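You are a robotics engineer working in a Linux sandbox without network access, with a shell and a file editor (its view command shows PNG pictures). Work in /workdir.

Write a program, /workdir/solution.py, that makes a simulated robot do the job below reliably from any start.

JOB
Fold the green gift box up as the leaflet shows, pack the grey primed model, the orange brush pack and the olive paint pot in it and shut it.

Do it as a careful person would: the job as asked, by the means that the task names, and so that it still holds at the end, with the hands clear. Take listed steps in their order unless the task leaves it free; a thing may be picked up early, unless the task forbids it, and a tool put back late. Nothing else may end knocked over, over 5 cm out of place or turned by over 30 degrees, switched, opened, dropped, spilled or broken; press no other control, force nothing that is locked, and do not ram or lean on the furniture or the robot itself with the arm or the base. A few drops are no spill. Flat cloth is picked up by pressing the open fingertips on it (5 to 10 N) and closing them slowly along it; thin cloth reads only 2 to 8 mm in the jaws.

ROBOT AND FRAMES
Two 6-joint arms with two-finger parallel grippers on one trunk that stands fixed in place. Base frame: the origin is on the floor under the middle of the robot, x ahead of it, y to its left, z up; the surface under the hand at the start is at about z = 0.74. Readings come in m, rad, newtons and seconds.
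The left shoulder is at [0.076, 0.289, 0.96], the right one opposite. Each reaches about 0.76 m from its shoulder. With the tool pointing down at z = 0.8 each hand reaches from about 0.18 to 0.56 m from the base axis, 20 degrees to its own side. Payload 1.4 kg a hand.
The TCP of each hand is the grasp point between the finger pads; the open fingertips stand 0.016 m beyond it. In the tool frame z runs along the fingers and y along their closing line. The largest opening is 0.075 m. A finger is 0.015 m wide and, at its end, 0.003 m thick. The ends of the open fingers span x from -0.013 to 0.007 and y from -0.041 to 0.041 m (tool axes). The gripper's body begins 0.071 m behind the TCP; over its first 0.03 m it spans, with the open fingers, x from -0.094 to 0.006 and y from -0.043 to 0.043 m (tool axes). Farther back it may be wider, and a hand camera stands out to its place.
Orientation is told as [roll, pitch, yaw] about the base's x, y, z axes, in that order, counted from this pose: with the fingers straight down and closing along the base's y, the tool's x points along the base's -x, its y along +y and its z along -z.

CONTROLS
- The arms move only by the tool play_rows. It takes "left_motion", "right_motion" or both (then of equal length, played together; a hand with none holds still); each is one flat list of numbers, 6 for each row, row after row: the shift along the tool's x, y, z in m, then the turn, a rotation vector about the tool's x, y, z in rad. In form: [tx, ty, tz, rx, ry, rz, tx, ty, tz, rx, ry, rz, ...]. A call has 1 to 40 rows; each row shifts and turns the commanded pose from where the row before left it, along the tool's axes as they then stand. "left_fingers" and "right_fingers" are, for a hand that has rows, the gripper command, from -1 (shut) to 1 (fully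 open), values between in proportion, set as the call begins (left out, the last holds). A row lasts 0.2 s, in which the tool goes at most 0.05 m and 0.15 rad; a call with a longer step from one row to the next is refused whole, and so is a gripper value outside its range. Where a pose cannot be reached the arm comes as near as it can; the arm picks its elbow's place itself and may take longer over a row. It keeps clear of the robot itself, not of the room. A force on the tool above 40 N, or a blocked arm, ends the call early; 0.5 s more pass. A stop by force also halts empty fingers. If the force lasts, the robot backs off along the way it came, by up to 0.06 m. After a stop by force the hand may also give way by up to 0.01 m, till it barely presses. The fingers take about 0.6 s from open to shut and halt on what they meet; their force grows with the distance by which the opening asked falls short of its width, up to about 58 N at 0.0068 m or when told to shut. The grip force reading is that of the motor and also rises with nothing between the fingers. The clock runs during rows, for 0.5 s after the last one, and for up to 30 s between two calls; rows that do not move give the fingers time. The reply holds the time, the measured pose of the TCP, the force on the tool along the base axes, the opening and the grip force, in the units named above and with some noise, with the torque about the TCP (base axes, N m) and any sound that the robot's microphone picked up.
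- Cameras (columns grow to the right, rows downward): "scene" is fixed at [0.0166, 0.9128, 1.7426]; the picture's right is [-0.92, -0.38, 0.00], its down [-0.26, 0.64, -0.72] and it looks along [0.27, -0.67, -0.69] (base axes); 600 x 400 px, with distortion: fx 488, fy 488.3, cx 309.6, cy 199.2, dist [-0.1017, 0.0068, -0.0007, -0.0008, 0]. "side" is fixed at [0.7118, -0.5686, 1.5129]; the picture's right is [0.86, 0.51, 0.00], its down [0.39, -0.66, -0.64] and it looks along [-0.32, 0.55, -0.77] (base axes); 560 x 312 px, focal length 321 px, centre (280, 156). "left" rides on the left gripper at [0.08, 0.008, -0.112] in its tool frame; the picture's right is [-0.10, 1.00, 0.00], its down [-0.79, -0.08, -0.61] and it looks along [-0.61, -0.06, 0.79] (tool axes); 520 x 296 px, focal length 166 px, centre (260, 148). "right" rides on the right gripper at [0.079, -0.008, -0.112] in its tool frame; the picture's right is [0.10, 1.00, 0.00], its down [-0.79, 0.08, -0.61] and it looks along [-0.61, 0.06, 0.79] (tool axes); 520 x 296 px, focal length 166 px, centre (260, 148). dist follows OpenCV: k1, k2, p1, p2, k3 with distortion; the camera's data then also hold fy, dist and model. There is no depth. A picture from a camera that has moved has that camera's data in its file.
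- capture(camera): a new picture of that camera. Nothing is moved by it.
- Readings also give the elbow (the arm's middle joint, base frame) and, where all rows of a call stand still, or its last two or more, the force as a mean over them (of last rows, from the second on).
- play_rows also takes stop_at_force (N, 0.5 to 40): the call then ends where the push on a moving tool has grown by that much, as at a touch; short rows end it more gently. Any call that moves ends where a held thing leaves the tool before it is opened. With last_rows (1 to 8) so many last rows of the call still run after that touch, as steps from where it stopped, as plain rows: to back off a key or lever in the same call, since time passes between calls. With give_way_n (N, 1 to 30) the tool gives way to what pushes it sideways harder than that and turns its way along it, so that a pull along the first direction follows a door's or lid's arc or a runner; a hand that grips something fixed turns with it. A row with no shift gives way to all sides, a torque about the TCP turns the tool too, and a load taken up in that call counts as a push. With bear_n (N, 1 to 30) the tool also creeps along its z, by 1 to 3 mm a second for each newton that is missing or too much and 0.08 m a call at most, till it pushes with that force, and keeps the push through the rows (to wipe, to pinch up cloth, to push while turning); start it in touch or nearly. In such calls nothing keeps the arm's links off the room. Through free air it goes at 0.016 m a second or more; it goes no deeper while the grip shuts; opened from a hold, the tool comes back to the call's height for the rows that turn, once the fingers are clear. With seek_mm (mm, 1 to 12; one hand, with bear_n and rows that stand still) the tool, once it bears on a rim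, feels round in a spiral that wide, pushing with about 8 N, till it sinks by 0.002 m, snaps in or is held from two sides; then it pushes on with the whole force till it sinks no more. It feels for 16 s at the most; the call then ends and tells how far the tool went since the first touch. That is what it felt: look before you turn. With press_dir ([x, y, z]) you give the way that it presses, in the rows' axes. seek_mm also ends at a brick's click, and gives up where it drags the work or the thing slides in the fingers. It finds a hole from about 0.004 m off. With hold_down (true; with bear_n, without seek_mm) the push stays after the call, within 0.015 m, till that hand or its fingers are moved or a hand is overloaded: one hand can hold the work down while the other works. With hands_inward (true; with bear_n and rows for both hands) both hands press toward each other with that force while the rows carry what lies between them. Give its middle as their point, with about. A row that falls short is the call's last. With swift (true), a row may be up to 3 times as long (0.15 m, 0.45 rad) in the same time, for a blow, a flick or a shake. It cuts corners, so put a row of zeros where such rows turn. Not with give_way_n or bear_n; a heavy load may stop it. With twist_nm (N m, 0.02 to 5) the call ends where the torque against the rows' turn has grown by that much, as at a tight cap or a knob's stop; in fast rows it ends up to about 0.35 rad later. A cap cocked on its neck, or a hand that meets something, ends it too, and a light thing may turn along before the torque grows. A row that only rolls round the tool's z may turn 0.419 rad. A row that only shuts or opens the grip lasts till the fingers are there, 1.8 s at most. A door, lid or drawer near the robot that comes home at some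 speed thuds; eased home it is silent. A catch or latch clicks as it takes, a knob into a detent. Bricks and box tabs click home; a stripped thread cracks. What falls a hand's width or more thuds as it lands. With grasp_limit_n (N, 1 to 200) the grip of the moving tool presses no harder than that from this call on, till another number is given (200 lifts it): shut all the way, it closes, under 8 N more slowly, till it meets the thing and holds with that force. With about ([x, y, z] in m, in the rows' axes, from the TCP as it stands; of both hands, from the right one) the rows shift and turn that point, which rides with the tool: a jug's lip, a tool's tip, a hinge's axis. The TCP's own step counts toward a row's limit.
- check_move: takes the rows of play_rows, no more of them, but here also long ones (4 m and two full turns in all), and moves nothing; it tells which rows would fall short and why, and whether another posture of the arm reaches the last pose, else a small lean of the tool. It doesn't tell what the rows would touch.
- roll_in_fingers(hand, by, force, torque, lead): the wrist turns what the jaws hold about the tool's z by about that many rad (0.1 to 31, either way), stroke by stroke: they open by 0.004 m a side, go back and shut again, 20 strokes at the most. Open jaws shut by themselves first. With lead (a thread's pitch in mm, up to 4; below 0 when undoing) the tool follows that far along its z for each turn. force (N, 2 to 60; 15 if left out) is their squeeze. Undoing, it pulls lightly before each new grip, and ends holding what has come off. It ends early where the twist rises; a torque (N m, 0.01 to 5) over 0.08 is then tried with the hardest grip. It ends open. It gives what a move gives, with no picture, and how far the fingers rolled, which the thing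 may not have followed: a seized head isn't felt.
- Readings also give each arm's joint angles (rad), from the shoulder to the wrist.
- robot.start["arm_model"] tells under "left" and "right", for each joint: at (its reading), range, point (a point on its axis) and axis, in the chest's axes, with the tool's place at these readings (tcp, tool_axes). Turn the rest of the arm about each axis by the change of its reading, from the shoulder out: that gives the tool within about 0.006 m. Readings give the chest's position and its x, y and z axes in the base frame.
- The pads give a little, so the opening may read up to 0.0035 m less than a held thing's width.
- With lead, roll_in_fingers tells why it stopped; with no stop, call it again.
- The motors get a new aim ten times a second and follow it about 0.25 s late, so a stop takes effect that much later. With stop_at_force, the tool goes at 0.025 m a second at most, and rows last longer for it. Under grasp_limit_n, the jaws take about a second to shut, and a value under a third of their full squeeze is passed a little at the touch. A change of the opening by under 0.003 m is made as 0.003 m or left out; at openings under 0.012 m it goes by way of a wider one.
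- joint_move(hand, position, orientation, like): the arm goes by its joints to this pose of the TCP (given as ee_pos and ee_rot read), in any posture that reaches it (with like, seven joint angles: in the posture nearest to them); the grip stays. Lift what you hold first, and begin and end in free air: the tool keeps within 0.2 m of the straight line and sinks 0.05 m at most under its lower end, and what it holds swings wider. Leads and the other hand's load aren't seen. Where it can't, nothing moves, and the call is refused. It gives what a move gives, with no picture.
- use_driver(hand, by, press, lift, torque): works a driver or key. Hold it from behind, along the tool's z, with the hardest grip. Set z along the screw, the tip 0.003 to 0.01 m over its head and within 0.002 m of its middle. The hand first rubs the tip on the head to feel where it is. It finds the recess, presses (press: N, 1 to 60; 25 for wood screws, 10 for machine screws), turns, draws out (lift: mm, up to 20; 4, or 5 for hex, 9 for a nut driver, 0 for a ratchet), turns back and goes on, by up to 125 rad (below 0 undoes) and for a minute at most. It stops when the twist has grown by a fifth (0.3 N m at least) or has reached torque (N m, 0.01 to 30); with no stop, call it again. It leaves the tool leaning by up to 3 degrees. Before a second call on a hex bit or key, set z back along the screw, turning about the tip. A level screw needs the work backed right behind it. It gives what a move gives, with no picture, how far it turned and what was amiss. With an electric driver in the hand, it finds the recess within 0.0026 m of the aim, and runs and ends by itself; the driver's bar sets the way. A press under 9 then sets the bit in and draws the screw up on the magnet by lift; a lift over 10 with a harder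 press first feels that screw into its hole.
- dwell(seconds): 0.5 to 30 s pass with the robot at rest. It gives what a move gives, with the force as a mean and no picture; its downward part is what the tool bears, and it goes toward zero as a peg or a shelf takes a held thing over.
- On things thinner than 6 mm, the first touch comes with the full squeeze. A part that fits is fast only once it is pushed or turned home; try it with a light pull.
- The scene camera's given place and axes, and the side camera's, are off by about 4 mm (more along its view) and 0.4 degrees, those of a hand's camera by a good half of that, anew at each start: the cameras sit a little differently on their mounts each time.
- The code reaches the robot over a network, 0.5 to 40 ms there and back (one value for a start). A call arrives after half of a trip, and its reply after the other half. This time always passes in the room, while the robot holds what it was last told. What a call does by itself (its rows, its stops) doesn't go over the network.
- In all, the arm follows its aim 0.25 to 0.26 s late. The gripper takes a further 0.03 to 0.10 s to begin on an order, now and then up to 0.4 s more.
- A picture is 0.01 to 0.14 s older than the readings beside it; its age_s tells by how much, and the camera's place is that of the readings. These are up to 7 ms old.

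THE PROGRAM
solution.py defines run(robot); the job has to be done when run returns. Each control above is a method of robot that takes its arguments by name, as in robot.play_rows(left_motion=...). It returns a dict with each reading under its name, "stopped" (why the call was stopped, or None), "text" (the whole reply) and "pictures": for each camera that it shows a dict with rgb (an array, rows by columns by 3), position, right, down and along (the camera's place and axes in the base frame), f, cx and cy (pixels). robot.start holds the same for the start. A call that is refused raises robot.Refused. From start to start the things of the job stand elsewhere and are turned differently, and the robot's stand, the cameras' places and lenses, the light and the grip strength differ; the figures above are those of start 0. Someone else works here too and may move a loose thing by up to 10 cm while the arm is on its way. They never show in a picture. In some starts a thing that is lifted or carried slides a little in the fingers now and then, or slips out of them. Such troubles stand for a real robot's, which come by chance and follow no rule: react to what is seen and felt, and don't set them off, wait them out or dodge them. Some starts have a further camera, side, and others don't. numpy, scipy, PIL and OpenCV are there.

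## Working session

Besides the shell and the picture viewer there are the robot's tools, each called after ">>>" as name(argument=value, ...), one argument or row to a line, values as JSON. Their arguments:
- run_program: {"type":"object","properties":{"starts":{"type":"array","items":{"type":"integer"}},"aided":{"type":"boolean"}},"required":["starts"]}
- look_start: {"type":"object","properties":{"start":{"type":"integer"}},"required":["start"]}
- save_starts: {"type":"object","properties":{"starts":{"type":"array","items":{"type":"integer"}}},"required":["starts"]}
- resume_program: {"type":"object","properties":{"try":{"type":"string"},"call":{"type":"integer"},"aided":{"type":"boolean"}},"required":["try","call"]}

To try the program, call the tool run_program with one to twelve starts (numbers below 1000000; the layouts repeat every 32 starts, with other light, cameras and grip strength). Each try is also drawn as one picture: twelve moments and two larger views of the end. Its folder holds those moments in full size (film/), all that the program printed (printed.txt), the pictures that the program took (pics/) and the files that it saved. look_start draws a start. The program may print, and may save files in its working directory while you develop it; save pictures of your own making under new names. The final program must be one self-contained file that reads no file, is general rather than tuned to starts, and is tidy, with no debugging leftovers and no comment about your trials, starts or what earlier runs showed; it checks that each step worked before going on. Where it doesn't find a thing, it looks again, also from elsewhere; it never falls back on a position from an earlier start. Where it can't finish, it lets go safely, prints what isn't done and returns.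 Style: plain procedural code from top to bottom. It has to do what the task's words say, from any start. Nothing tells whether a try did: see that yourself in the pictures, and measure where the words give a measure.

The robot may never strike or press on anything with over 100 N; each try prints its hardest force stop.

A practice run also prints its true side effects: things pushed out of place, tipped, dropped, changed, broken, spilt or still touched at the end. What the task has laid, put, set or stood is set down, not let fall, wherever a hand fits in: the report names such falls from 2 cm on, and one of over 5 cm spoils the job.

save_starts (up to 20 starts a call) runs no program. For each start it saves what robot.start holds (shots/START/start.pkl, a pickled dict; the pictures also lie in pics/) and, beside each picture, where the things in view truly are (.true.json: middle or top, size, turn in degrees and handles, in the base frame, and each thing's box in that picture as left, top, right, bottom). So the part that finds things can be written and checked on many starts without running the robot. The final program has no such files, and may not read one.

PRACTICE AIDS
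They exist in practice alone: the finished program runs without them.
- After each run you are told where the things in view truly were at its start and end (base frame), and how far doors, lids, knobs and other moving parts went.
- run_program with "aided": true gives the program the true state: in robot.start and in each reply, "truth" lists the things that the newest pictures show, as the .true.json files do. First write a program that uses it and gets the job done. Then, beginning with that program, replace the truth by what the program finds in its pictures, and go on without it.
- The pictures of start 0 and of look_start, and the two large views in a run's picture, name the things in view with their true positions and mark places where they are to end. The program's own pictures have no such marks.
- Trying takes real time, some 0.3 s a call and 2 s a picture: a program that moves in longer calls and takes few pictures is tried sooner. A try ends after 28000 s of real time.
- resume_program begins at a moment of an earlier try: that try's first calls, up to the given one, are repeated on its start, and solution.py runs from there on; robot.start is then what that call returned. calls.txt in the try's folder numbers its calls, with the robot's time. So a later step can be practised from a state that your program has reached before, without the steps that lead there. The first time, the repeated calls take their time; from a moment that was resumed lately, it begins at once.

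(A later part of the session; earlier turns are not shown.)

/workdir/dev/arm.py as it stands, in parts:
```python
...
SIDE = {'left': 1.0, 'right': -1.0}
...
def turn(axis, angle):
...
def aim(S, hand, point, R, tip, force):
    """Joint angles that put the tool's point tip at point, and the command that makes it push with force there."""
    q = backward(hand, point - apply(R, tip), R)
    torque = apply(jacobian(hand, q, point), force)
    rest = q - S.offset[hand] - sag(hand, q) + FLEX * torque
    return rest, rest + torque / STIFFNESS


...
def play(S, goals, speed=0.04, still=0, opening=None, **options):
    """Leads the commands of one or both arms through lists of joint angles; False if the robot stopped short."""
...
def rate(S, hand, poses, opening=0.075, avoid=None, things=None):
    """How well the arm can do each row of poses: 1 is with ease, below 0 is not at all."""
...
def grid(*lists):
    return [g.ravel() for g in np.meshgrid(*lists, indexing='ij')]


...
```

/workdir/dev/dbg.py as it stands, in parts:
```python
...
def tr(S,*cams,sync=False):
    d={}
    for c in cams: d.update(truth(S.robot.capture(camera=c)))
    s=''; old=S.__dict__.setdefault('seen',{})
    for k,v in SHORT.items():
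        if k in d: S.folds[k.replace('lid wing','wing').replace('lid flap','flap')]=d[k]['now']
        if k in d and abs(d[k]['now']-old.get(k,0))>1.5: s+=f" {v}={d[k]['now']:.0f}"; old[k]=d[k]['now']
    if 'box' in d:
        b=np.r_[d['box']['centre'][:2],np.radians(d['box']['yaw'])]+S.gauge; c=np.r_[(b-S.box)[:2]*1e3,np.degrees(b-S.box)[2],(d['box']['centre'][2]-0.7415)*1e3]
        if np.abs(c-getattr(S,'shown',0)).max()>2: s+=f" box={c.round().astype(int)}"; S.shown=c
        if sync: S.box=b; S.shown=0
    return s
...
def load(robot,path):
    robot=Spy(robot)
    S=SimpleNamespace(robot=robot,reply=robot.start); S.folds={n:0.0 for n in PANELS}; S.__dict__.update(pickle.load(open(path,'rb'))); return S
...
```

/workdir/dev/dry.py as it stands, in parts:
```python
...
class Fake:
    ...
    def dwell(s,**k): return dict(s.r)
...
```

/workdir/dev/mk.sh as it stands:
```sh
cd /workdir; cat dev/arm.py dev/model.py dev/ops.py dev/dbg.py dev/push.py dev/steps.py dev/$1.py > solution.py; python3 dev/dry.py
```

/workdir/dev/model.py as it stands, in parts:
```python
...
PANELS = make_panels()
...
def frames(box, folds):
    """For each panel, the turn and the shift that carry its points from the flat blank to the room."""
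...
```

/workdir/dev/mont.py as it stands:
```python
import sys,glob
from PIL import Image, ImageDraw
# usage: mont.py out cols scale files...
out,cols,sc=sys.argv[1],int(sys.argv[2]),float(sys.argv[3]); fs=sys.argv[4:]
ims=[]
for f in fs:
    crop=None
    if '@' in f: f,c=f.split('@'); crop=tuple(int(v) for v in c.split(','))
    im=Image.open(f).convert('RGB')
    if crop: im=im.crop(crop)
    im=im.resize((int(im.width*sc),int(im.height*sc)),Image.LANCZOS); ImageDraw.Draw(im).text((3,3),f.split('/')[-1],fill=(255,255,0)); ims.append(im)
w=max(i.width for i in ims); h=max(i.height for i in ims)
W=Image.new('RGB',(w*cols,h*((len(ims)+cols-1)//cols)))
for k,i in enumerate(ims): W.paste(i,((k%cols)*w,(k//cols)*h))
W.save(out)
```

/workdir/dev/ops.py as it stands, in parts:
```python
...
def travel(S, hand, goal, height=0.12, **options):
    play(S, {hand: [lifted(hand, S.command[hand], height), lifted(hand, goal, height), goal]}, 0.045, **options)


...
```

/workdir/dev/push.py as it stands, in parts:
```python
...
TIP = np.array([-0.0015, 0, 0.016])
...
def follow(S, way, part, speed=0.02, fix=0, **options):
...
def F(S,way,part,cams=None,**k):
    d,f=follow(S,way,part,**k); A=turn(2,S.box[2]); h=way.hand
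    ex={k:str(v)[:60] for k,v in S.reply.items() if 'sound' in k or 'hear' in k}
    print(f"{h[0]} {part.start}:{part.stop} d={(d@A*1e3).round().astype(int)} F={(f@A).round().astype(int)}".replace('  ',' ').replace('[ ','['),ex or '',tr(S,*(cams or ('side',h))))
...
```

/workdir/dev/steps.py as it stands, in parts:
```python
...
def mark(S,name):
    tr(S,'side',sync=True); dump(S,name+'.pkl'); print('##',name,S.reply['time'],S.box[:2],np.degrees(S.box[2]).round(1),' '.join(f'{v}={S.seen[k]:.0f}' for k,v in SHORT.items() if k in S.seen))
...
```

```bash
cd /workdir; cat dev/steps.py dev/e22.py dev/e23.py dev/e35.py dev/dry.py; cat tmp/t2.py
```

```text
def link(a, b, r, *more):
    a, b = np.radians([a, b])
    return (49 * np.cos(a) + r * np.cos(b), 0, 1.4 + 49 * np.sin(a) + r * np.sin(b), np.degrees(b) - 90, 0) + more
def over(angle, r, push, finger=-29):
    c, s = np.cos(np.radians(angle)), np.sin(np.radians(angle))
    return (-4 - r * s + 1.4 * c, 0, 50 + r * c + 1.4 * s, 0, finger, -push * c, 0, -push * s)
def mark(S,name):
    tr(S,'side',sync=True); dump(S,name+'.pkl'); print('##',name,S.reply['time'],S.box[:2],np.degrees(S.box[2]).round(1),' '.join(f'{v}={S.seen[k]:.0f}' for k,v in SHORT.items() if k in S.seen))
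def move_to(S,goal):
    slide(S,goal+(goal-S.box)*0.25,[(x,y) for x in (-0.03,0.0,0.03) for y in (-0.15,-0.04,0.04,0.17)]); S.box=goal
    for h in SIDE: park(S,h)
def ears(S,which=None,top=130,first=10):
    spots=[(x,y) for x in (-0.06,0.0,0.06) for y in (-0.15,-0.04,0.04,0.16)]
    for end,sy in (('front',-1),('back',1)):
        for side,sx in (('right',1),('left',-1)):
            name=f'{side} {end} ear'; sn=side+' side'
            if which and name not in which: continue
            stages=[({name:t,sn:87 if first<50 else 91},b,o,(0,0,0)) for t,b,o in ((first,0.05,0.016*(first<50)),(first,0,0.016*(first<50)),(first,0,0),(max(60,first),0,0),(90,0,0),(112,0,0),(top,0,0),(110,0,0),(top*0.6+4,0,0),(top*0.6+4,0.05,0))]
            ways=grip_ways(S,name,[(0.118*sx,0.108*sy),(0.120*sx,0.113*sy)],90+90*sx+np.array([0,-12,12,-24,24]),stages)
            w,H,sc=pair_up(S,ways,holds_on(S,spots,(0,0,-12),on_box(S,0.09*sx,0.07*sy))); print('pick',name,w.hand,w.flip,np.degrees(w.heading),w.spot,round(w.room,2),spots[H.spot],round(sc,2)); hand=w.hand
            hold(S,H); travel(S,hand,aim(S,hand,*w.poses)[1][0],opening=0.075 if first<50 else 0.04,grasp_limit_n=200)
            follow(S,w,slice(1,2)); F(S,w,slice(2,3),speed=0.006,opening=0,still=2); print(S.reply[hand+'_gripper_width'])
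            F(S,w,slice(3,7),speed=0.015,still=2); S.robot.dwell(seconds=20); follow(S,w,slice(7,9)); follow(S,w,slice(8,9),opening=0.024,still=2); F(S,w,slice(9,None),speed=0.03)
            park(S,hand); unhold(S,H); tr(S,'side',sync=True)
def front_up(S):
    name='left side'; a=S.folds[name]
    sl=[(10,0,80,-3),arc(87,26,-3),(0,0,26+45,-3),(1,0,27,-2,0,0,0,-8)]
    L=find_ways(S,['left'],*crease_of(S,name),sl,(-15,-30),range(-36,37,12),0.045,None,raised(S,[name]))
    h=32; x0=-50
    sr=[(125,0,70,-46,28),(115,0,h-18,-46,28),(80,0,h-18,-46,28),(78,0,h-18,-46,0),link(25,55,25,0,0,3),link(50,70,25,-4,0,3),link(75,80,25,-5,0,1),link(90,88,25,-5,0,0)]
    Rr=find_ways(S,['right'],*crease_of(S,'front wall'),sr,(x0,),range(-36,37,12),0.05)
    best=max(((min(l.merit,r.merit,(gap(swept(S,l,sl[2:],0).reshape(1,-1,4),swept(S,r,sr[3:],0))[0]-0.01)/0.02),i,j) for i,l in enumerate(L[:20]) for j,r in enumerate(Rr[:8])))
    l,r=L[best[1]],Rr[best[2]]; print('pick',best[0])
    approach(S,l,sl[0],opening=0.045,grasp_limit_n=200); do(S,l,sl[1:2]); D(S,l,sl[1:2],opening=0,still=3); D(S,l,sl[2:3],cams=('side','left'))
    approach(S,r,sr[0],opening=0.05,grasp_limit_n=200); do(S,r,sr[1:2]); do(S,r,sr[2:3],speed=0.01); D(S,r,sr[3:4],opening=0,still=3,cams=('side','right'))
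    ll=[(1,0,26+15,-2,0,0,0,-5),(1,0,27,-2,0,0,4,-8),(1,0,27,-2,0,0,5,-8),(1,0,27,-2,0,0,5,-8)]
    for k in range(2):
        play(S,{'left':joints_for(S,l,ll[2*k:2*k+2])[1],'right':joints_for(S,r,sr[4+2*k:6+2*k])[1]},0.015)
        D(S,r,sr[5+2*k:6+2*k],still=3*k+1,cams=('side','right'))
    S.robot.dwell(seconds=25)
    do(S,r,[link(80,85,25),link(58,78,25)]); do(S,r,[link(58,78,25)],opening=0.04,still=2); do(S,r,[link(58,78,90)]); park(S,'right')
    do(S,l,[arc(90,26,2)],still=2); do(S,l,[arc(90,26,2)],opening=0.04,still=2); do(S,l,[(0,0,80,0)]); park(S,'left'); print(tr(S,'side',sync=True))
    st=[(0,0,80,0),arc(88,28,0),arc(92,28,3)]
    w=show(find_ways(S,SIDE,*crease_of(S,'right side'),st,(0,-20,20),range(-36,37,12),0.04,None,raised(S,['right side']))[0])
    approach(S,w,st[0],opening=0.04); do(S,w,st[1:2]); D(S,w,st[2:],opening=0,still=5); do(S,w,st[2:],opening=0.03,still=2); do(S,w,st[:1]); park(S,w.hand)
def ang(S,*c):
    d={}
    for cam in c: d.update(truth(S.robot.capture(camera=cam)))
    print('   ',[d[k]['now'] if k in d else None for k in ('front wall','wall top','inner wall')])
def upon(angle, r, normal, toward):
    c, s = np.cos(np.radians(angle)), np.sin(np.radians(angle))
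    return (-r * s + 1.4 * c, 0, 50.5 + r * c + 1.4 * s, 0, -29, -normal * c + toward * s, 0, -normal * s - toward * c)
def roll(S):
    o,u=crease_of(S,'front wall'); A=turn(2,u)
    st=[(85,0,120,0,-29),(85,0,66,0,-29),(40,0,72,0,-29,-1,0,0),upon(0,36,3,0),upon(25,32,5,1.5),upon(45,24,7,3),upon(65,18,10,3),upon(85,17,13,2),upon(100,17,17,0),
        (-16,0,44,0,-29,2,0,-24),(-16,0,25,0,-29,3,0,-8),(-3,0,18,0,0,0,0,-4),(-3,0,12,0,0,0,0,-20)]
    ways=find_ways(S,['right'],o,u,st,(0,-12,12),range(-24,25,12),0.055)
    spots=np.array([o+A@[-d,y,0] for d in (0.09,0.105,0.12) for y in (-0.02,0,0.02)])
    holds={h:find_holds(S,h,spots,u+np.radians([0,45,90,135]),A@[2,0,-18],raised(S),0.0) for h in SIDE}
    w,H,sc=with_holder(S,ways,lambda way:way.steps[2:],holds,0.021); print('pick',sc,(H.origin-o)@A,w.shift,w.flip,w.lean)
    hold(S,H); approach(S,w,st[0],opening=0.055,grasp_limit_n=200); do(S,w,st[1:3])
    c=('side',w.hand)
    for k in range(3,9): D(S,w,st[k:k+1],speed=0.01,still=1,cams=c)
    S.robot.dwell(seconds=10); ang(S,*c)
    D(S,w,st[9:10],speed=0.008,still=2,cams=c); D(S,w,st[10:11],speed=0.012,still=1,cams=c)
    D(S,w,st[11:12],speed=0.006,opening=0,grasp_limit_n=24,still=12,cams=c); ang(S,*c)
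    D(S,w,st[12:],speed=0.01,still=4,cams=c); ang(S,*c)
    do(S,w,[(-3,0,12,0)]); D(S,w,[(-3,0,12,0)],opening=0.02,still=2,cams=c); ang(S,*c); D(S,w,[(-3,0,64,0)],cams=c); print(tr(S,'side',sync=True))
    w.origin=crease_of(S,'front wall')[0]+w.shift*A[:,1]
    D(S,w,[(-6,0,62,0)],opening=0,grasp_limit_n=200,still=2,cams=c)
    for f in (0,10,20,30):
        D(S,w,[(-6,0,52,0,0,0,0,-f)],speed=0.01,still=2,look=False); ang(S,*c)
        if 'heard' in S.reply: break
    D(S,w,[(-6,0,52,0),(-3,0,90,0)],cams=c); unhold(S,H)
def onto(a,r,fo,fu): return arc(a,r,0,-3,fo,0,fu)
def press_sides(S,f=16):
    for name in ('right side','left side'):
        o,u=crease_of(S,name); A=turn(2,u)
        st=[(50,0,75,0,-3),(45,0,30,0,-3),onto(100,33,-3,0),onto(125,34,-4,-4),onto(138,35,-4,-9),onto(147,35,-0.3*f,-f),onto(138,35,-2,-5),onto(115,34,-1,0),(20,0,35,0,-3),(20,0,75,0,-3)]
        ways=find_ways(S,SIDE,o,u,st,(0,-20,20),range(-24,25,12),0.0)
        spots=np.array([on_box(S,x,y) for x in (-0.04,0.0,0.04) for y in (-0.15,-0.1,0.1,0.16)])
        holds={h:find_holds(S,h,spots,u+np.radians([0,45,90,135]),A@[2,0,-14],raised(S),0.0) for h in SIDE}
        w,H,sc=with_holder(S,ways,lambda way:way.steps[1:],holds); print('pick',w.hand,sc); hold(S,H); approach(S,w,st[0],opening=0)
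        do(S,w,st[:6],speed=0.015); S.robot.dwell(seconds=28); D(S,w,st[5:6],still=1,cams=('side',w.hand)); D(S,w,st[6:],speed=0.025,cams=('side',w.hand))
        park(S,w.hand); unhold(S,H); tr(S,'side',sync=True)
Z=(0,0,0)
DOUBLE=('wall top','inner wall','left front ear','right front ear')
def spheres_of(S,w): return balls(w.hand,aim(S,w.hand,*w.poses)[1],w.opening)
def best_pair(S,A,B,pairs):
    sa,sb=[spheres_of(S,w) for w in A[:25]],[spheres_of(S,w) for w in B[:25]]
    sc,i,j=max((min(a.merit,b.merit,(min(gap(x[i][None],y[j])[0] for i,j in pairs)-0.012)/0.02)+0.1*(a.merit+b.merit),m,n) for m,(a,x) in enumerate(zip(A,sa)) for n,(b,y) in enumerate(zip(B,sb)))
    for w in (A[i],B[j]): print('pick',w.hand,'spot',w.spot,'head',round(np.degrees(w.heading)),'flip',w.flip,round(w.score,2),round(sc,2))
    return A[i],B[j]
def both(S,a,pa,b,pb,speed=0.02,**k):
    play(S,{a.hand:aim(S,a.hand,*[x[pa] for x in a.poses])[1],b.hand:aim(S,b.hand,*[x[pb] for x in b.poses])[1]},speed,**k)
def back_up(S,lid=30):
    down=(0,0,-8)
    A=grip_ways(S,'front wall',[(x,-0.1) for x in (0,-0.025,0.025)],90+np.array([0,-15,15,-30,30]),[({'floor':t},b,-0.0033,p) for t,b,p in ((0,0.06,Z),(0,0,Z),(12,0,(0,0,-3)),(25,0,(0,0,-3)),(12,0,(0,0,-4)),(0,0,down))],['right'],0.045,also=DOUBLE)
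    B=grip_ways(S,'flap',[(x,0.287) for x in (0,-0.03,0.03)],-90+np.array([0,-15,15,-30,30]),[({'floor':t,'back wall':b,'lid':l},k,0,turn(0,np.radians(b))@[0,3,1.5]*(t==0 and b!=54 and l==0 and k==0)) for t,b,l,k in ((25,0,0,0.06),(25,0,0,0),(12,13,0,0),(0,25,0,0),(0,45,0,0),(0,70,0,0),(0,91,0,0),(0,93,lid,0),(0,70,lid*0.7,0),(0,54,lid*0.4,0),(0,54,lid*0.4,0.05))],['left'],0.06)
    a,b=best_pair(S,A,B,[(5,6),(5,7)])
    travel(S,'right',aim(S,'right',*a.poses)[1][0],opening=0.045,grasp_limit_n=200); follow(S,a,slice(1,2)); F(S,a,slice(1,2),opening=0,still=3); print(S.reply['right_gripper_width'])
    F(S,a,slice(2,4),speed=0.015,still=2)
    travel(S,'left',aim(S,'left',*b.poses)[1][0],0.2,opening=0.075,grasp_limit_n=200); F(S,b,slice(1,2),speed=0.015); F(S,b,slice(1,2),opening=0,still=3); print(S.reply['left_gripper_width'])
    both(S,a,slice(4,6),b,slice(2,4),0.015); F(S,b,slice(4,7),speed=0.02,still=2); F(S,b,slice(7,8),speed=0.02,still=2); S.robot.dwell(seconds=25)
    F(S,b,slice(8,10)); follow(S,b,slice(9,10),opening=0.05,still=2); F(S,b,slice(10,11),still=2)
    return a,b
def polar(angle, radius, tilt, finger, push, lift, across=0.0):
    c, s = np.cos(np.radians(angle)), np.sin(np.radians(angle))
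    return (radius * c - across * s, 0, 1.4 + radius * s + across * c, tilt, finger, -push * c - lift * s, 0, -push * s + lift * c)
def tipped(S, origin, outward, angles, without):
    pts=np.concatenate([PANELS[n].mesh @ R.T + t for n,(R,t) in frames(S.box,S.folds).items() if n not in without])[::2]
    A=turn(2,outward); out=np.concatenate([(pts-origin)@(A@turn(1,-np.radians(a))@A.T).T+origin for a in angles])
    out=out[out[:,2]>TABLE+0.014]
    return np.c_[out,np.full(len(out),0.004)]
def run(robot):
    S=load(robot,'/workdir/runs/050_start22/f.pkl')
    o,u=crease_of(S,'left side'); u+=np.pi; A=turn(2,u); L=231; Q=7; P=1.4
    things=tipped(S,o,u,(20,40,58),[n for n in PANELS if n.startswith('left') and 'wing' not in n])
    st=[(L+12,0,40,-10,22),(L+12,0,0,-10,22,0,0,-3),(L,0,0,-10,22,-Q,0,-2)]+[polar(a,L,a/2-10,22,Q,P*min(1,a/12),-1.4) for a in (1,6,12,20,30,40,48,56)]
    ways=find_ways(S,SIDE,o,u,st,(-40,-20,0,20,40),range(-24,25,12),0.044)
    spots=np.array([o+A@[-0.013,y,0] for y in (-0.03,0,0.03)])
    holds={h:find_holds(S,h,spots,[u],A@[3.5,0,-17],things,0.0) for h in SIDE}
    w,H,sc=with_holder(S,ways,lambda way:way.steps[2:],holds,0.021); show(w); show(H); print('pick',sc)
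    hold(S,H); approach(S,w,st[0],opening=0.044,grasp_limit_n=200); touch(S,w,st[1]); D(S,w,st[2:3],speed=0.012)
    for q in (st[3:5],st[5:7],st[7:9],st[9:]): D(S,w,q,speed=0.012,cams=('side',))
    D(S,w,st[-1:],still=8,cams=('side',))
    D(S,w,[polar(a,L,a/2-10,22,q,0.3,-1.4) for a,q in ((45,Q),(35,5),(26,4))],speed=0.015,cams=('side',))
    D(S,w,[polar(24,L+25,0,22,0,0)],cams=('side',)); dump(S,'g.pkl'); S.H=H; S.w=w; dump(S,'g.pkl')
def fold_on(S,w,rho,r,top=125):
    D(S,w,[arc(a,r,a-90,0,0,0,-3) for a in np.arange(90-rho,91,15)],speed=0.012)
    D(S,w,[arc(a,r,a-90,0,0,0,-5) for a in (105,115,top)],still=10)
    do(S,w,[arc(a,r,a-90,0,0,0,-2) for a in (110,95,82,72)]); D(S,w,[arc(72,r,-18)],opening=0.04,still=2); D(S,w,[(25,0,80,-15)])
def run(robot):
    S=load(robot,'/workdir/runs/051_start22/g.pkl'); H=S.H; rho=35
    o,u=crease_of(S,'right side'); c,s=np.cos(np.radians(rho)),np.sin(np.radians(rho))
    x,z=-183+215*np.cos(0.2)-12*s,1.4+215*np.sin(0.2)-12*c
    st=[(x+35*s,0,z+35*c,-rho),(x,0,z,-rho),arc(55,20,-35,0,0,0,-3),arc(90,20,0),arc(125,20,35,0,0,0,-5)]
    w=show(find_ways(S,['left'],o,u,st,(-40,-20,0,20,40),range(-36,37,12),0.05)[0])
    do(S,w,st[:1],opening=0.055); D(S,w,st[1:2]); D(S,w,st[1:2],opening=0,still=3,cams=('left','side'))
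    unhold(S,H); print(tr(S,'side'))
    fold_on(S,w,rho,20); park(S,'left'); print(tr(S,'side','left',sync=True)); dump(S,'f.pkl'); print('time',S.reply['time'])
    name='left side'; rho=40; o=36; h=48*np.sin(np.radians(S.folds[name]))
    st=[(62,0,40,-rho,o/2+3),(62,0,0,-rho,o/2+3,0,0,-3),(30,0,0,-rho,o/2+3,-4,0,-3),(28,0,0,-rho,5,-2,0,-3),arc(90-rho,34,-rho,0,0,0,-3),arc(90,34,0,0,0,0,-3),arc(125,34,35,0,0,0,-4)]
    w=show(find_ways(S,SIDE,*crease_of(S,name),st,(-50,-25,0,25,50),range(-24,25,12),0.036,None,raised(S,[name,'left front ear','left back ear']))[0])
    approach(S,w,st[0],opening=o/1000); touch(S,w,st[1]); D(S,w,st[2:3],speed=0.008)
    D(S,w,st[3:4],opening=0,still=3)
    fold_on(S,w,rho,34); park(S,w.hand); print(tr(S,'side',sync=True)); dump(S,'g.pkl')
def run(robot):
    S=load(robot,'/workdir/runs/076_start22/c.pkl')
    roll(S); mark(S,'d')
    a,b=back_up(S,0); park(S,'left'); S.a=a
    mark(S,'e')
import sys,pickle,os,io,contextlib
os.makedirs('/workdir/tmp/dry',exist_ok=True); os.chdir('/workdir/tmp/dry')
g={}; exec(open('/workdir/solution.py').read(),g)
class Fake:
    class Refused(Exception): pass
    def __init__(s): s.start=pickle.load(open('/workdir/shots/22/start.pkl','rb')); s.r=dict(s.start); s.r['truth']=[]; s.n=0
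    def play_rows(s,**k):
        s.n+=1
        for h in ('left','right'):
            if h+'_fingers' in k: s.r[h+'_gripper_width']=max(0.003,(k[h+'_fingers']+1)*0.0375) if k.get('grasp_limit_n',99)>20 else 0.068
        return dict(s.r)
    def capture(s,camera): return dict(s.r)
    def joint_move(s,**k): return dict(s.r)
    def dwell(s,**k): return dict(s.r)
f=Fake(); buf=io.StringIO()
try:
    with contextlib.redirect_stdout(buf): g['run'](f)
    print('dry ok',f.n,'calls'); print('\n'.join(l for l in buf.getvalue().split('\n') if 'GAP' in l or 'pick' in l))
except SystemExit: print('\n'.join(buf.getvalue().split('\n')[-2:]),'after',f.n,'calls')
except Exception as e:
    import traceback; print('\n'.join(l for l in buf.getvalue().split('\n') if 'pick' in l)); print(traceback.format_exc()[-400:])
exec(open('/workdir/dev/arm.py').read()+open('/workdir/dev/model.py').read()+open('/workdir/dev/ops.py').read()+open('/workdir/dev/dbg.py').read()+open('/workdir/dev/push.py').read())
S=SimpleNamespace(**pickle.load(open('/workdir/runs/073_start22/d.pkl','rb')))
S.offset={h:np.zeros(6) for h in SIDE}
def rel(name,spot,heads,stages):
    k,heading,flip=grid([0],np.radians(heads),(1,-1))
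    local = turn(2, heading) @ turn(0, flip * np.pi / 2) @ turn(1, np.pi / 2)
    P=[];T=[];room=1
    for folds,back in stages:
        placed=frames((0,0,0),{**S.folds,**folds}); M,t=placed[name]
        T.append(M@local); P.append(np.r_[spot,0]@M.T+t-back*T[-1][...,2])
        others=np.concatenate([FINE[n]@A.T+b for n,(A,b) in placed.items() if n!=name]); others=others[length(others-P[-1].mean(0))<0.1]
        room=np.minimum(room,finger_gap(others,P[-1],T[-1]).max(-1).min(-1,initial=1)/0.006)
    return np.stack(P,1),np.stack(T,1),room,heading,flip
import sys
top=int(sys.argv[1]); B0=int(sys.argv[2])
for name,spot,heads in (('right wing',(0.114,0.236),-90-np.array([15,30,45,60,75,90])),('left wing',(-0.114,0.236),-90+np.array([15,30,45,60,75,90])),('flap',(0.056,0.296),-90-np.array([0,15,30,45,60,75])),('flap',(-0.056,0.296),-90+np.array([0,15,30,45,60,75]))):
  sets=[rel(name,spot,heads,[({name:t,'back wall':min(b,55+max(b-55,0)*0.35),'lid':b-min(b,55+max(b-55,0)*0.35)},k) for t,k,b in ((0,0.04,B0),(0,0,B0),(45,0,(B0+m)/2),(80,0,m),(top,0,e))]) for m in (B0-25,B0,B0+25) for e in (B0-30,B0,B0+30)]
  P,T,room,heading,flip=[np.concatenate(a) for a in zip(*sets)]
  keep=room>0.5; P,T,room,heading,flip=[a[keep] for a in (P,T,room,heading,flip)]
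  print(name,spot,keep.sum())
  for yaw in range(-30,91,15):
    A=turn(2,np.radians(yaw)); line=''
    for hand in SIDE:
      line+=' | '
      for x in (0.38,0.42,0.46):
        for y in (0,0.06,0.12,0.18):
            pts=P@A.T+[x,y,0]
            sc=np.minimum(rate(S,hand,(pts,A@T,np.broadcast_to(TIP,pts.shape),0*pts),0.03),room)
            line+=str(min(9,int(sc.max()*10))) if sc.max()>0 else '.'
        line+=' '
    if any(c.isdigit() for c in line): print(f'{yaw:4d}',line)
```

```bash
cd /workdir; ls runs/077_start22 runs/077_start22/film runs/077_start22/pics | tail -30; ls start0/pics; tail -5 runs/077_start22/calls.txt; ls runs/077*
```

```text
458_side.json
458_side.png
459_right.json
459_right.png
462_side.json
462_side.png
463_left.json
463_left.png
465_side.json
465_side.png
466_left.json
466_left.png
469_side.json
469_side.png
470_left.json
470_left.png
472_side.json
472_side.png
473_left.json
473_left.png
477_side.json
477_side.png
478_left.json
478_left.png
481_side.json
481_side.png
482_left.json
482_left.png
484_side.json
484_side.png
000_left.json
000_left.png
000_right.json
000_right.png
000_scene.json
000_scene.png
000_side.json
000_side.png
424 830.1 s play_rows
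425 830.1 s capture
426 830.1 s capture
427 832.4 s play_rows
428 832.4 s capture
calls.txt
d.pkl
e.pkl
film
film.png
pics
printed.txt
solution.py
```

View /workdir/start0/pics/000_scene.png

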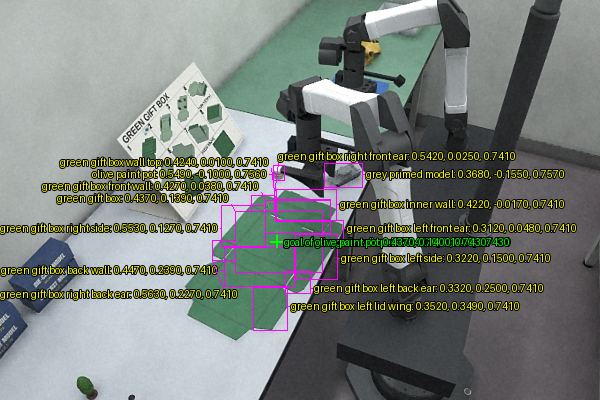

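```bash
cd /workdir; ls runs/077_start22/film; python3 dev/mont.py tmp/m.png 2 1.5 runs/077_start22/pics/484_side.png runs/077_start22/pics/482_left.png; cat runs/077_start22/printed.txt | tail -12
```

```text
00_552s.png
01_588s.png
02_588s.png
03_635s.png
04_670s.png
05_706s.png
06_706s.png
07_744s.png
08_784s.png
09_827s.png
10_827s.png
11_832s.png
pick left spot 0 head -60 flip -1 1.0 0.91
r 1:2 d=[0 -1 1] F=[0 0 0]  
0.0086
r 2:4 d=[0 -2 1] F=[0 1 -3]   box=[ 0 -9  0 31]
l 1:2 d=[0 -1 -6] F=[-3 2 2]  
l 1:2 d=[1 -1 -4] F=[-4 2 1]  
0.0022
l 4:7 d=[5 -5 2] F=[-1 -1 3]   FW=90 BW=85 LID=9 FL=-5 box=[ 2  1 -1  2]
l 7:8 d=[5 -5 3] F=[-1 -1 3]   BW=87
l 8:10 d=[6 -1 4] F=[-1 1 1]   IW=99 LID=2 FL=-2 box=[ 2  3 -1  1]
l 10:11 d=[2 -3 -3] F=[-3 2 4]   BW=42 LID=0
## e 832.4 [0.386 0.044] -3.8 LS=91 RS=90 LF=90 RF=90 LB=88 RB=88 FW=90 WT=82 IW=99 BW=42 LID=0 LW=3 FL=-2
```

View /workdir/tmp/m.png

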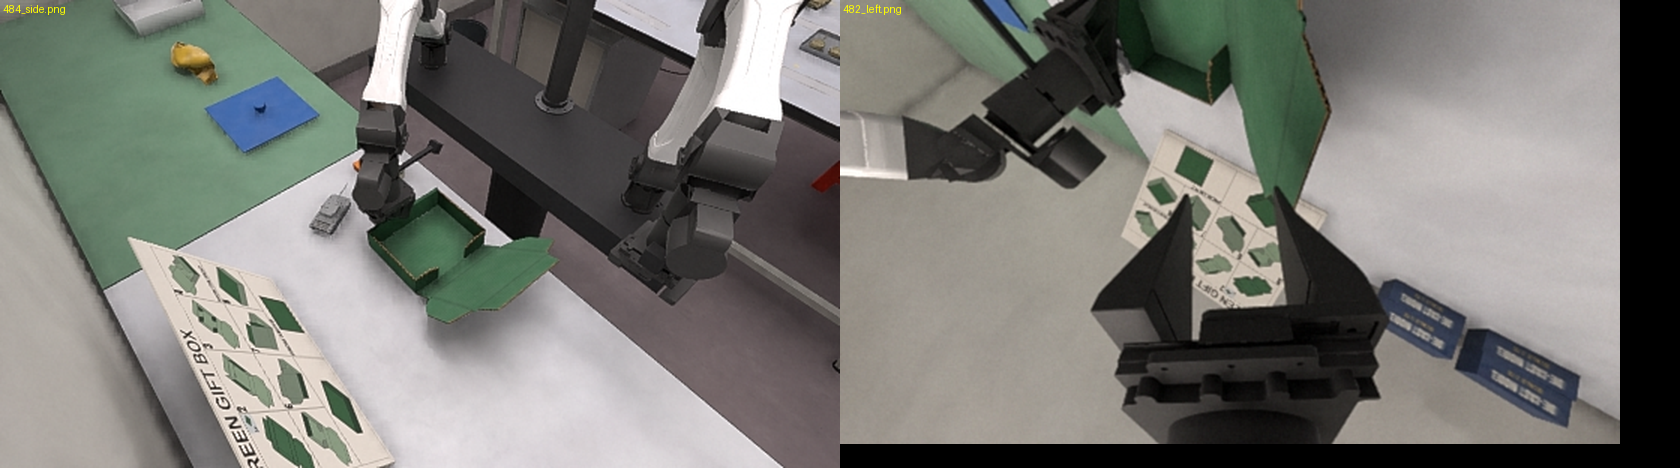

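```bash
cd /workdir; cat > dev/lid.py <<'EOF'

def hinge_frame(S, name, folds, own=False):
    """The crease of a panel and its axes (out, along, up) on the parent, or on the panel itself."""
    panel = PANELS[name]
    M, t = frames(folds.get('box', S.box), {**S.folds, **folds})[name if own else panel.parent]
    return M @ panel.crease + t, M @ turn(2, panel.outward)


def hinge_ways(S, name, stages, shifts, leans, hands=SIDE, opening=0.03, things=None, own=False, flips=(1, -1), tilts=(0,)):
    shift, flip, lean, more = grid(np.array(shifts) / 1000, flips, np.radians(leans), tilts)
    points, turns, tips, forces = [], [], [], []
    for folds, step in stages:
        step = np.array(tuple(step) + (0,) * (9 - len(step)), float)
        o, A = hinge_frame(S, name, folds, own)
        R = A @ turn(1, -np.radians(step[3] + more)) @ turn(0, lean) @ turn(2, -flip * np.pi / 2) @ np.diag([-1.0, 1, -1])
        points.append(o + A @ step[:3] / 1000 + shift[:, None] * A[:, 1] - step[8] / 1000 * R[..., 2])
        turns.append(R)
        tips.append(TIP + flip[:, None] * [0, step[4] / 1000, 0])
        forces.append(np.broadcast_to(A @ step[5:8], points[-1].shape))
    poses = [np.stack(a, 1) for a in (points, turns, tips, forces)]
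    ways = []
    for hand in hands:
        score = rate(S, hand, poses, opening, None, things)
        ways += [SimpleNamespace(hand=hand, poses=[a[i] for a in poses], opening=opening, score=score[i], shift=shift[i], flip=flip[i], lean=lean[i], more=more[i],
                                 merit=score[i] - 0.4 * abs(lean[i]) - 0.007 * abs(more[i]) - 2 * abs(shift[i] - shift[0])) for i in np.flatnonzero(score > -0.2)]
    return sorted(ways, key=lambda way: -way.merit)


def polar(angle, radius, tilt=None, back=0):
    return (radius * np.cos(np.radians(angle)), 0, radius * np.sin(np.radians(angle)), angle - 90 if tilt is None else tilt, 0, 0, 0, 0, back)
EOF
sed -i 's#dev/steps.py dev/\$1.py#dev/steps.py dev/lid.py dev/$1.py#' dev/mk.sh
cat > tmp/t3.py <<'EOF'
exec(''.join(open(f'/workdir/dev/{n}.py').read() for n in 'arm model ops dbg push steps lid'.split()))
S=SimpleNamespace(**pickle.load(open('/workdir/runs/077_start22/e.pkl','rb')))
for b,top in ((0,110),(30,110),(45,110),(45,130),(60,150)):
  for bw in (42,20,65):
    st=[({},polar(b,14,back=50)),({},polar(b,14)),({'back wall':(42+bw)/2},polar((b+top)/2,14)),({'back wall':bw},polar(top,14))]
    ws=hinge_ways(S,'flap',st,(0,-30,30,-55,55),range(-75,76,15),['left'])
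    print(b,top,bw,[(round(w.score,2),round(w.shift*1e3),round(np.degrees(w.lean)),int(w.flip)) for w in ws[:4]])
EOF
python3 tmp/t3.py
```

```text
0 110 42 [(np.float64(1.0), 0, -15, 1), (np.float64(1.0), -30, -15, 1), (np.float64(1.0), 30, -15, 1), (np.float64(1.0), 0, -30, 1)]
0 110 20 [(np.float64(1.0), 0, -15, 1), (np.float64(1.0), -30, -15, 1), (np.float64(1.0), 30, -15, 1), (np.float64(1.0), 0, -30, 1)]
0 110 65 [(np.float64(1.0), -30, -60, 1), (np.float64(1.0), -55, -60, 1), (np.float64(0.66), 0, -60, 1), (np.float64(0.6), -55, -45, 1)]
30 110 42 [(np.float64(1.0), 0, -15, 1), (np.float64(1.0), -30, -15, 1), (np.float64(1.0), 30, -15, 1), (np.float64(1.0), 0, -30, 1)]
30 110 20 [(np.float64(1.0), 0, 0, 1), (np.float64(1.0), 30, 0, 1), (np.float64(1.0), 0, -15, 1), (np.float64(1.0), 55, 0, 1)]
30 110 65 [(np.float64(1.0), -30, -60, 1), (np.float64(1.0), -55, -60, 1), (np.float64(0.84), 0, -60, 1), (np.float64(0.6), -55, -45, 1)]
45 110 42 [(np.float64(1.0), 0, -15, 1), (np.float64(1.0), -30, -15, 1), (np.float64(1.0), 30, -15, 1), (np.float64(1.0), 0, -30, 1)]
45 110 20 [(np.float64(1.0), 0, 0, 1), (np.float64(1.0), 30, 0, 1), (np.float64(1.0), 0, -15, 1), (np.float64(1.0), 55, 0, 1)]
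45 110 65 [(np.float64(1.0), -30, -60, 1), (np.float64(1.0), -55, -60, 1), (np.float64(0.87), 0, -60, 1), (np.float64(0.6), -55, -45, 1)]
45 130 42 [(np.float64(0.98), 0, -45, 1), (np.float64(0.88), 0, -30, 1), (np.float64(1.0), -30, -45, 1), (np.float64(1.0), -55, -45, 1)]
45 130 20 [(np.float64(1.0), 0, 0, 1), (np.float64(1.0), 30, 0, 1), (np.float64(1.0), 0, -15, 1), (np.float64(1.0), 55, 0, 1)]
45 130 65 []
60 150 42 []
60 150 20 [(np.float64(1.0), 0, -45, 1), (np.float64(0.97), -55, -30, 1), (np.float64(0.85), 0, -30, 1), (np.float64(0.9), 30, -30, 1)]
60 150 65 []
```

```bash
cd /workdir; cat > dev/e36.py <<'EOF'
def showh(w,tag=''):
    print('pick',tag,w.hand,round(w.score,2),round(w.shift*1e3),round(np.degrees(w.lean)),int(w.flip),w.more); return w
def run(robot):
    S=load(robot,'/workdir/runs/077_start22/e.pkl'); c=('side','left')
    st=[({},polar(35,10,back=55)),({},polar(35,10)),({'back wall':36},polar(80,10)),({'back wall':28},polar(125,10)),({'back wall':36},polar(100,10)),({'back wall':42},polar(78,10)),({'back wall':42},polar(78,10,back=45))]
    w=showh(hinge_ways(S,'flap',st,(0,-30,30),range(-75,76,15),['left'])[0])
    travel(S,'left',aim(S,'left',*w.poses)[1][0],0.2,opening=0.075,grasp_limit_n=200)
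    F(S,w,slice(1,2),cams=c,still=2); F(S,w,slice(1,2),opening=0,still=3,cams=c); print(S.reply['left_gripper_width'])
    F(S,w,slice(2,4),still=2,cams=c); S.robot.dwell(seconds=20); follow(S,w,slice(4,6)); F(S,w,slice(5,6),opening=0.03,still=2,cams=c); F(S,w,slice(6,7),cams=c)
    mark(S,'a')
    st=[({},(45,0,27,-90,-29)),({},(14,0,27,-90,-29)),({},(0,0,27,-90,-29,-4)),({},(-15,0,27,-90,-29,-5)),({},(-32,0,26,-90,-29,-3)),({},(-32,0,2,-90,0,-1)),({},(-32,0,2,-90,0)),({},(-20,0,26,-90,-29)),({},(30,0,26,-90,-29))]
    w=showh(hinge_ways(S,'flap',st,(0,-30,30),range(-60,61,15),['left'],0.058,tilts=(0,10,20))[0])
    play(S,{'left':aim(S,'left',*w.poses)[1][:1]},0.03,opening=0.058)
    for k in range(1,5): F(S,w,slice(k,k+1),speed=0.012,still=1,cams=c)
    F(S,w,slice(5,6),opening=0,grasp_limit_n=20,speed=0.008,still=6,cams=c); print(S.reply['left_gripper_width']); S.robot.dwell(seconds=10)
    F(S,w,slice(6,8),opening=0.058,speed=0.008,cams=c); F(S,w,slice(8,9),cams=c); mark(S,'b')
EOF
sh dev/mk.sh e36
```

```text
dry ok 15 calls
pick  left 1.0 0 -15 1 0
pick  left 1.0 0 -15 1 0
```

>>> resume_program(
  try="077_start22",
  call=428,
  aided=true,
)

```text
start 22: the program ran to its end; ended at 889 s after 43 calls; force stops 0; side effects: gift front is still touched; gift inner is still touched; picture: runs/078_start22/film.png
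truly, at the start (base frame, m): green gift box middle [0.38, 0.076, 0.741], turned 2.0 degrees; grey primed model middle [0.477, -0.145, 0.757], turned -62.0 degrees; green gift box inside top [0.38, 0.078, 0.743], turned 2.0 degrees; orange brush pack middle [0.321, -0.212, 0.75], turned 0.0 degrees; olive paint pot middle [0.309, -0.15, 0.756], turned -64.0 degrees; green gift box left side middle [0.264, 0.073, 0.741], turned to 0.0 degrees (shut 90.0, open 0.0); green gift box left back ear middle [0.261, 0.173, 0.741], turned to 0.0 degrees (shut 90.0, open 0.0); green gift box back wall middle [0.377, 0.177, 0.741], turned to -0.0 degrees (shut 90.0, open 0.0); green gift box inner wall middle [0.384, -0.081, 0.741], turned to -0.0 degrees (shut 90.0, open 0.0); green gift box wall top middle [0.383, -0.053, 0.741], turned to -0.0 degrees (shut 90.0, open 0.0); green gift box left front ear middle [0.267, -0.03, 0.741], turned to -0.0 degrees (shut 90.0, open 0.0); green gift box front wall middle [0.383, -0.025, 0.741], turned to -0.0 degrees (shut 90.0, open 0.0); green gift box left lid wing middle [0.268, 0.273, 0.741], turned to 0.0 degrees (shut 90.0, open 0.0); green gift box lid middle [0.374, 0.273, 0.741], turned to 0.0 degrees (shut 90.0, open 0.0); green gift box right side middle [0.496, 0.079, 0.741], turned to 0.0 degrees (shut 90.0, open 0.0); green gift box right back ear middle [0.493, 0.18, 0.741], turned to 0.0 degrees (shut 90.0, open 0.0)
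truly, at the end (base frame, m): green gift box middle [0.387, 0.036, 0.741], turned -1.0 degrees; grey primed model middle [0.477, -0.145, 0.757], turned -62.0 degrees; green gift box inside top [0.387, 0.038, 0.743], turned -1.0 degrees; orange brush pack middle [0.321, -0.212, 0.75], turned 0.0 degrees; olive paint pot middle [0.305, -0.142, 0.756], turned -61.0 degrees; green gift box wall top middle [0.386, -0.037, 0.791], turned to 83.0 degrees (shut 90.0, open 0.0); green gift box inner wall middle [0.386, -0.034, 0.767], turned to 97.5 degrees (shut 90.0, open 0.0); green gift box front wall middle [0.386, -0.04, 0.766], turned to 90.5 degrees (shut 90.0, open 0.0); green gift box lid flap middle [0.391, 0.262, 0.877], turned to 64.4 degrees (shut 90.0, open 0.0); green gift box left side middle [0.296, 0.038, 0.766], turned to 91.1 degrees (shut 90.0, open 0.0); green gift box right side middle [0.479, 0.034, 0.766], turned to 89.9 degrees (shut 90.0, open 0.0); green gift box lid middle [0.39, 0.209, 0.815], turned to -1.5 degrees (shut 90.0, open 0.0); green gift box left lid wing middle [0.285, 0.213, 0.817], turned to 1.2 degrees (shut 90.0, open 0.0); green gift box left back ear middle [0.325, 0.111, 0.765], turned to 88.5 degrees (shut 90.0, open 0.0); green gift box right back ear middle [0.453, 0.109, 0.766], turned to 88.3 degrees (shut 90.0, open 0.0); green gift box back wall middle [0.389, 0.132, 0.757], turned to 38.3 degrees (shut 90.0, open 0.0)
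truly, parts that move: green gift box left side turns from 90 (shut) to 0 (open) degrees: 0 at the start, 0 to 91.1 on the way, 91.1 at the end; green gift box left back ear turns from 90 (shut) to 0 (open) degrees: 0 at the start, 0 to 88.5 on the way, 88.5 at the end; green gift box back wall turns from 90 (shut) to 0 (open) degrees: -0 at the start, -1.5 to 41.8 on the way, 38.3 at the end; green gift box inner wall turns from 90 (shut) to 0 (open) degrees: -0 at the start, -0 to 108.8 on the way, 97.5 at the end; green gift box wall top turns from 90 (shut) to 0 (open) degrees: -0 at the start, -0 to 97 on the way, 83 at the end; green gift box left front ear turns from 90 (shut) to 0 (open) degrees: -0 at the start, -0 to 90 on the way, 89.9 at the end; green gift box front wall turns from 90 (shut) to 0 (open) degrees: -0 at the start, -0 to 90.5 on the way, 90.5 at the end; green gift box left lid wing turns from 90 (shut) to 0 (open) degrees: 0 at the start, 0 to 1.2 on the way, 1.2 at the end
pick  left 1.0 0 -15 1 0
l 1:2 d=[2 -1 -1] F=[-1 0 1]  
l 1:2 d=[2 -4 -1] F=[-1 1 1]   LID=2 FL=31
0.0022
l 2:4 d=[1 3 0] F=[0 -2 2]   BW=26 FL=123
l 5:6 d=[0 0 -3] F=[-1 -1 1]   LID=0 FL=73 box=[-1 -2  1  0]
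l 6:7 d=[0 0 -4] F=[-1 -1 1]  
## a 865.6 [0.385 0.042] -2.8 LS=91 RS=90 LF=90 RF=90 LB=88 RB=88 FW=90 WT=82 IW=99 BW=26 LID=0 LW=3 FL=73
pick  left 1.0 0 -15 1 0
l 1:2 d=[-2 -1 -4] F=[-1 1 1]   LID=-3 FL=64
l 2:3 d=[-4 -2 -2] F=[0 -3 -1]   box=[-1 -2  0 -1]
l 3:4 d=[-1 2 4] F=[0 -6 -4]   box=[  1 -11  -1  -1]
l 4:5 d=[-1 -7 4] F=[-1 1 -1]   IW=98 box=[  4 -18  -1  -1]
l 5:6 d=[-3 -3 -3] F=[0 1 1]  
0.0316
l 6:8 d=[-1 -3 0] F=[-1 2 1]  
l 8:9 d=[-2 -4 0] F=[-2 1 1]  
## b 889.0 [0.389 0.024] -3.8 LS=91 RS=90 LF=90 RF=90 LB=88 RB=88 FW=90 WT=82 IW=98 BW=26 LID=-3 LW=3 FL=64
```

```bash
cd /workdir; ls runs/078_start22/pics/*side.png | tail -9 > tmp/l.txt; python3 - <<'EOF'
import cv2,numpy as np
fs=open('/workdir/tmp/l.txt').read().split()
ims=[cv2.resize(cv2.imread(f)[60:260,220:500],None,fx=2,fy=2,interpolation=cv2.INTER_CUBIC) for f in fs]
cv2.imwrite('/workdir/tmp/m.png',np.vstack([np.hstack(ims[i:i+3]) for i in (0,3,6)]))
print(fs)
EOF
```

```text
['runs/078_start22/pics/504_side.png', 'runs/078_start22/pics/508_side.png', 'runs/078_start22/pics/511_side.png', 'runs/078_start22/pics/514_side.png', 'runs/078_start22/pics/517_side.png', 'runs/078_start22/pics/520_side.png', 'runs/078_start22/pics/524_side.png', 'runs/078_start22/pics/527_side.png', 'runs/078_start22/pics/529_side.png']
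```

View /workdir/tmp/m.png

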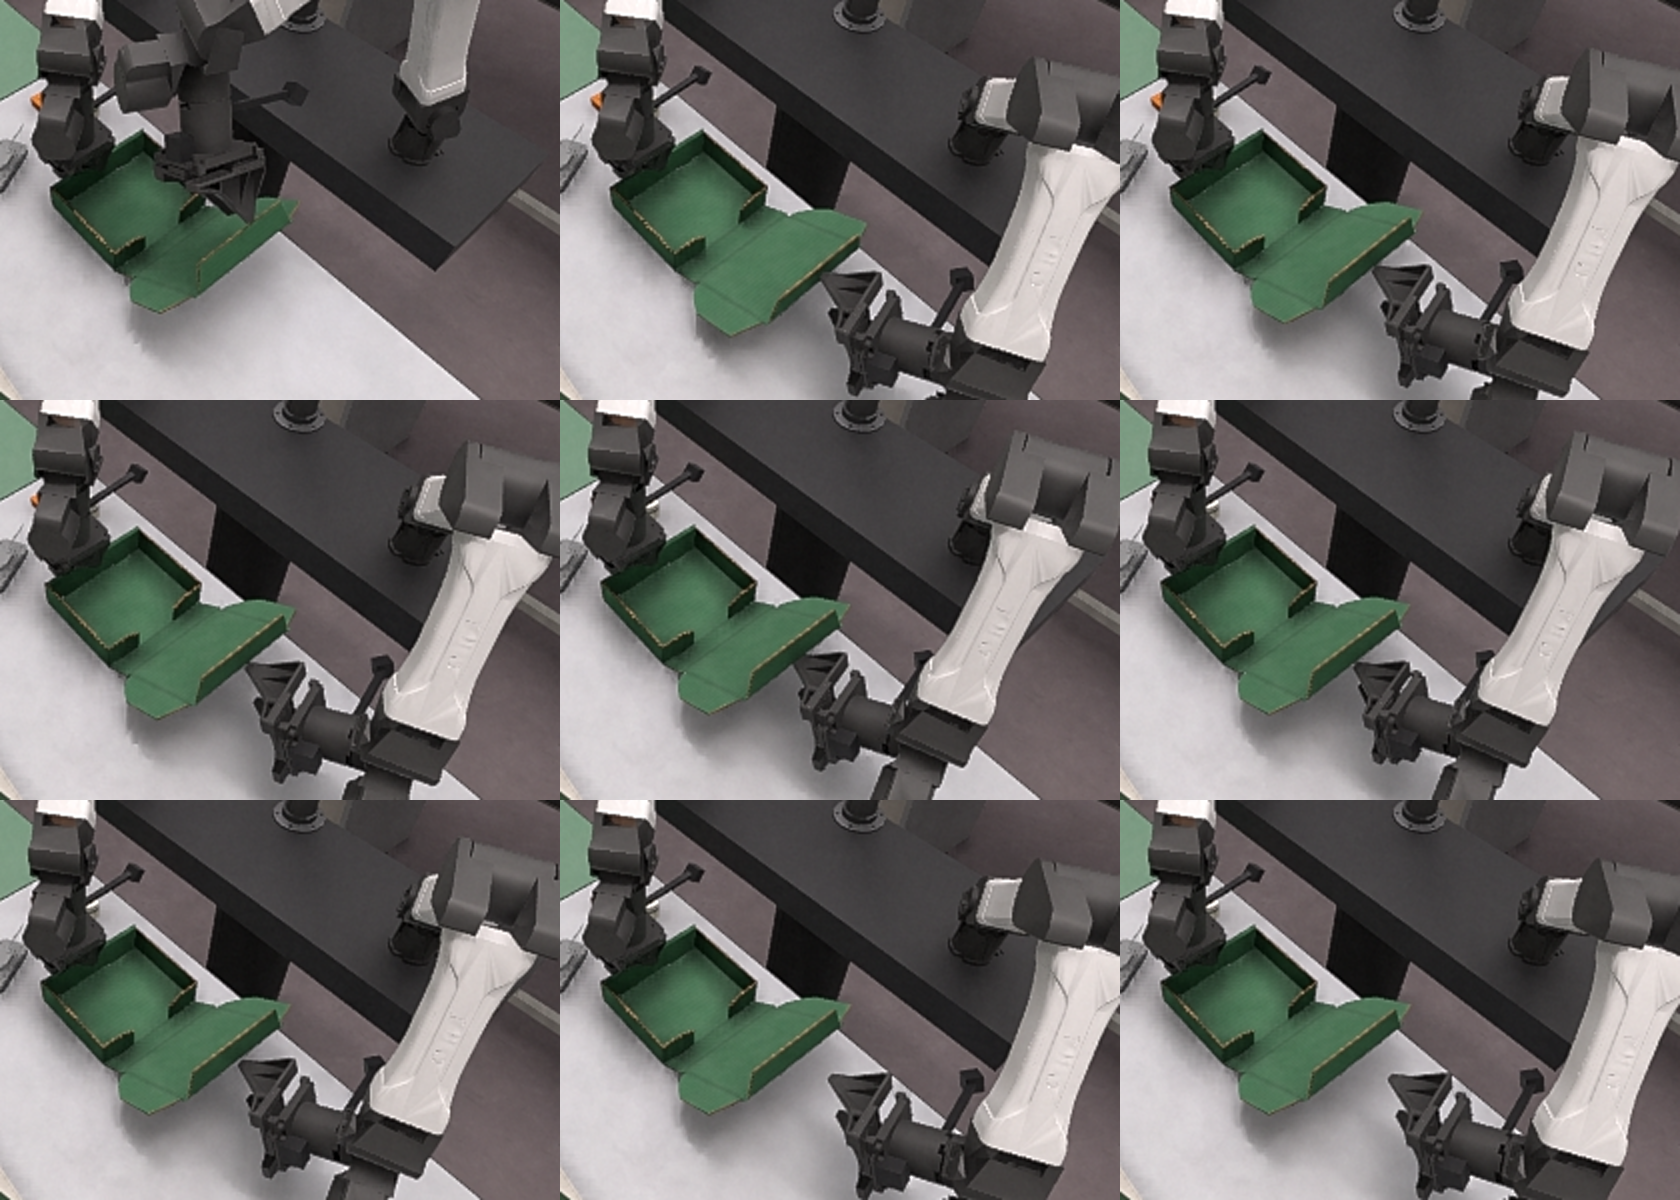

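```bash
cd /workdir; python3 - <<'EOF'
s=open('dev/dbg.py').read()
s=s.replace("    s=''; old=S","""    if 'back wall' not in d and 'lid' in d and 'box' in d:
        bs=np.radians(np.arange(-5,100,0.5)); l=np.radians(d['lid']['now']); ya=np.radians(d['box']['yaw']); v=np.array(d['lid']['centre'])-d['box']['centre']; v=np.array([-v[0]*np.sin(ya)+v[1]*np.cos(ya),v[2]])*1e3
        d['back wall']={'now':np.degrees(bs[np.argmin(np.hypot(76.6+49*np.cos(bs)+71.4*np.cos(bs+l)-v[0],49*np.sin(bs)+71.4*np.sin(bs+l)-v[1]))])}
    s=''; old=S""")
open('dev/dbg.py','w').write(s)
EOF
grep " 865.6 s" runs/078_start22/calls.txt; cat > dev/e36.py <<'EOF'
def showh(w,tag=''):
    print('pick',tag,w.hand,round(w.score,2),round(w.shift*1e3),round(np.degrees(w.lean)),int(w.flip),w.more); return w
def run(robot):
    S=load(robot,'/workdir/runs/078_start22/a.pkl'); c=('side','left')
    print(tr(S,'side','left',sync=True))
    st=[({},(60,0,110,-50,-29)),({},(55,0,27,-90,-29)),({},(14,0,27,-90,-29)),({},(0,0,27,-90,-29,-4)),({},(-15,0,27,-90,-29,-5)),({},(-32,0,26,-90,-29,-3)),({},(-32,0,2,-90,0,-1)),({},(-32,0,2,-90,0)),({},(-20,0,26,-90,-29)),({},(30,0,26,-90,-29))]
    w=showh(hinge_ways(S,'flap',st,(0,-30,30),range(-60,61,15),['left'],0.058,tilts=(10,20))[0])
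    play(S,{'left':aim(S,'left',*w.poses)[1][:2]},0.03,opening=0.058)
    for k in range(2,6): F(S,w,slice(k,k+1),speed=0.012,still=1,cams=c)
    F(S,w,slice(6,7),opening=0,grasp_limit_n=20,speed=0.008,still=12,cams=c); print(S.reply['left_gripper_width']); S.robot.dwell(seconds=10)
    F(S,w,slice(7,9),opening=0.058,speed=0.008,cams=c); F(S,w,slice(9,10),cams=c); mark(S,'b')
EOF
sh dev/mk.sh e36
```

```text
444 865.6 s play_rows
445 865.6 s capture
dry ok 8 calls
pick  left 1.0 0 -15 1 10
```

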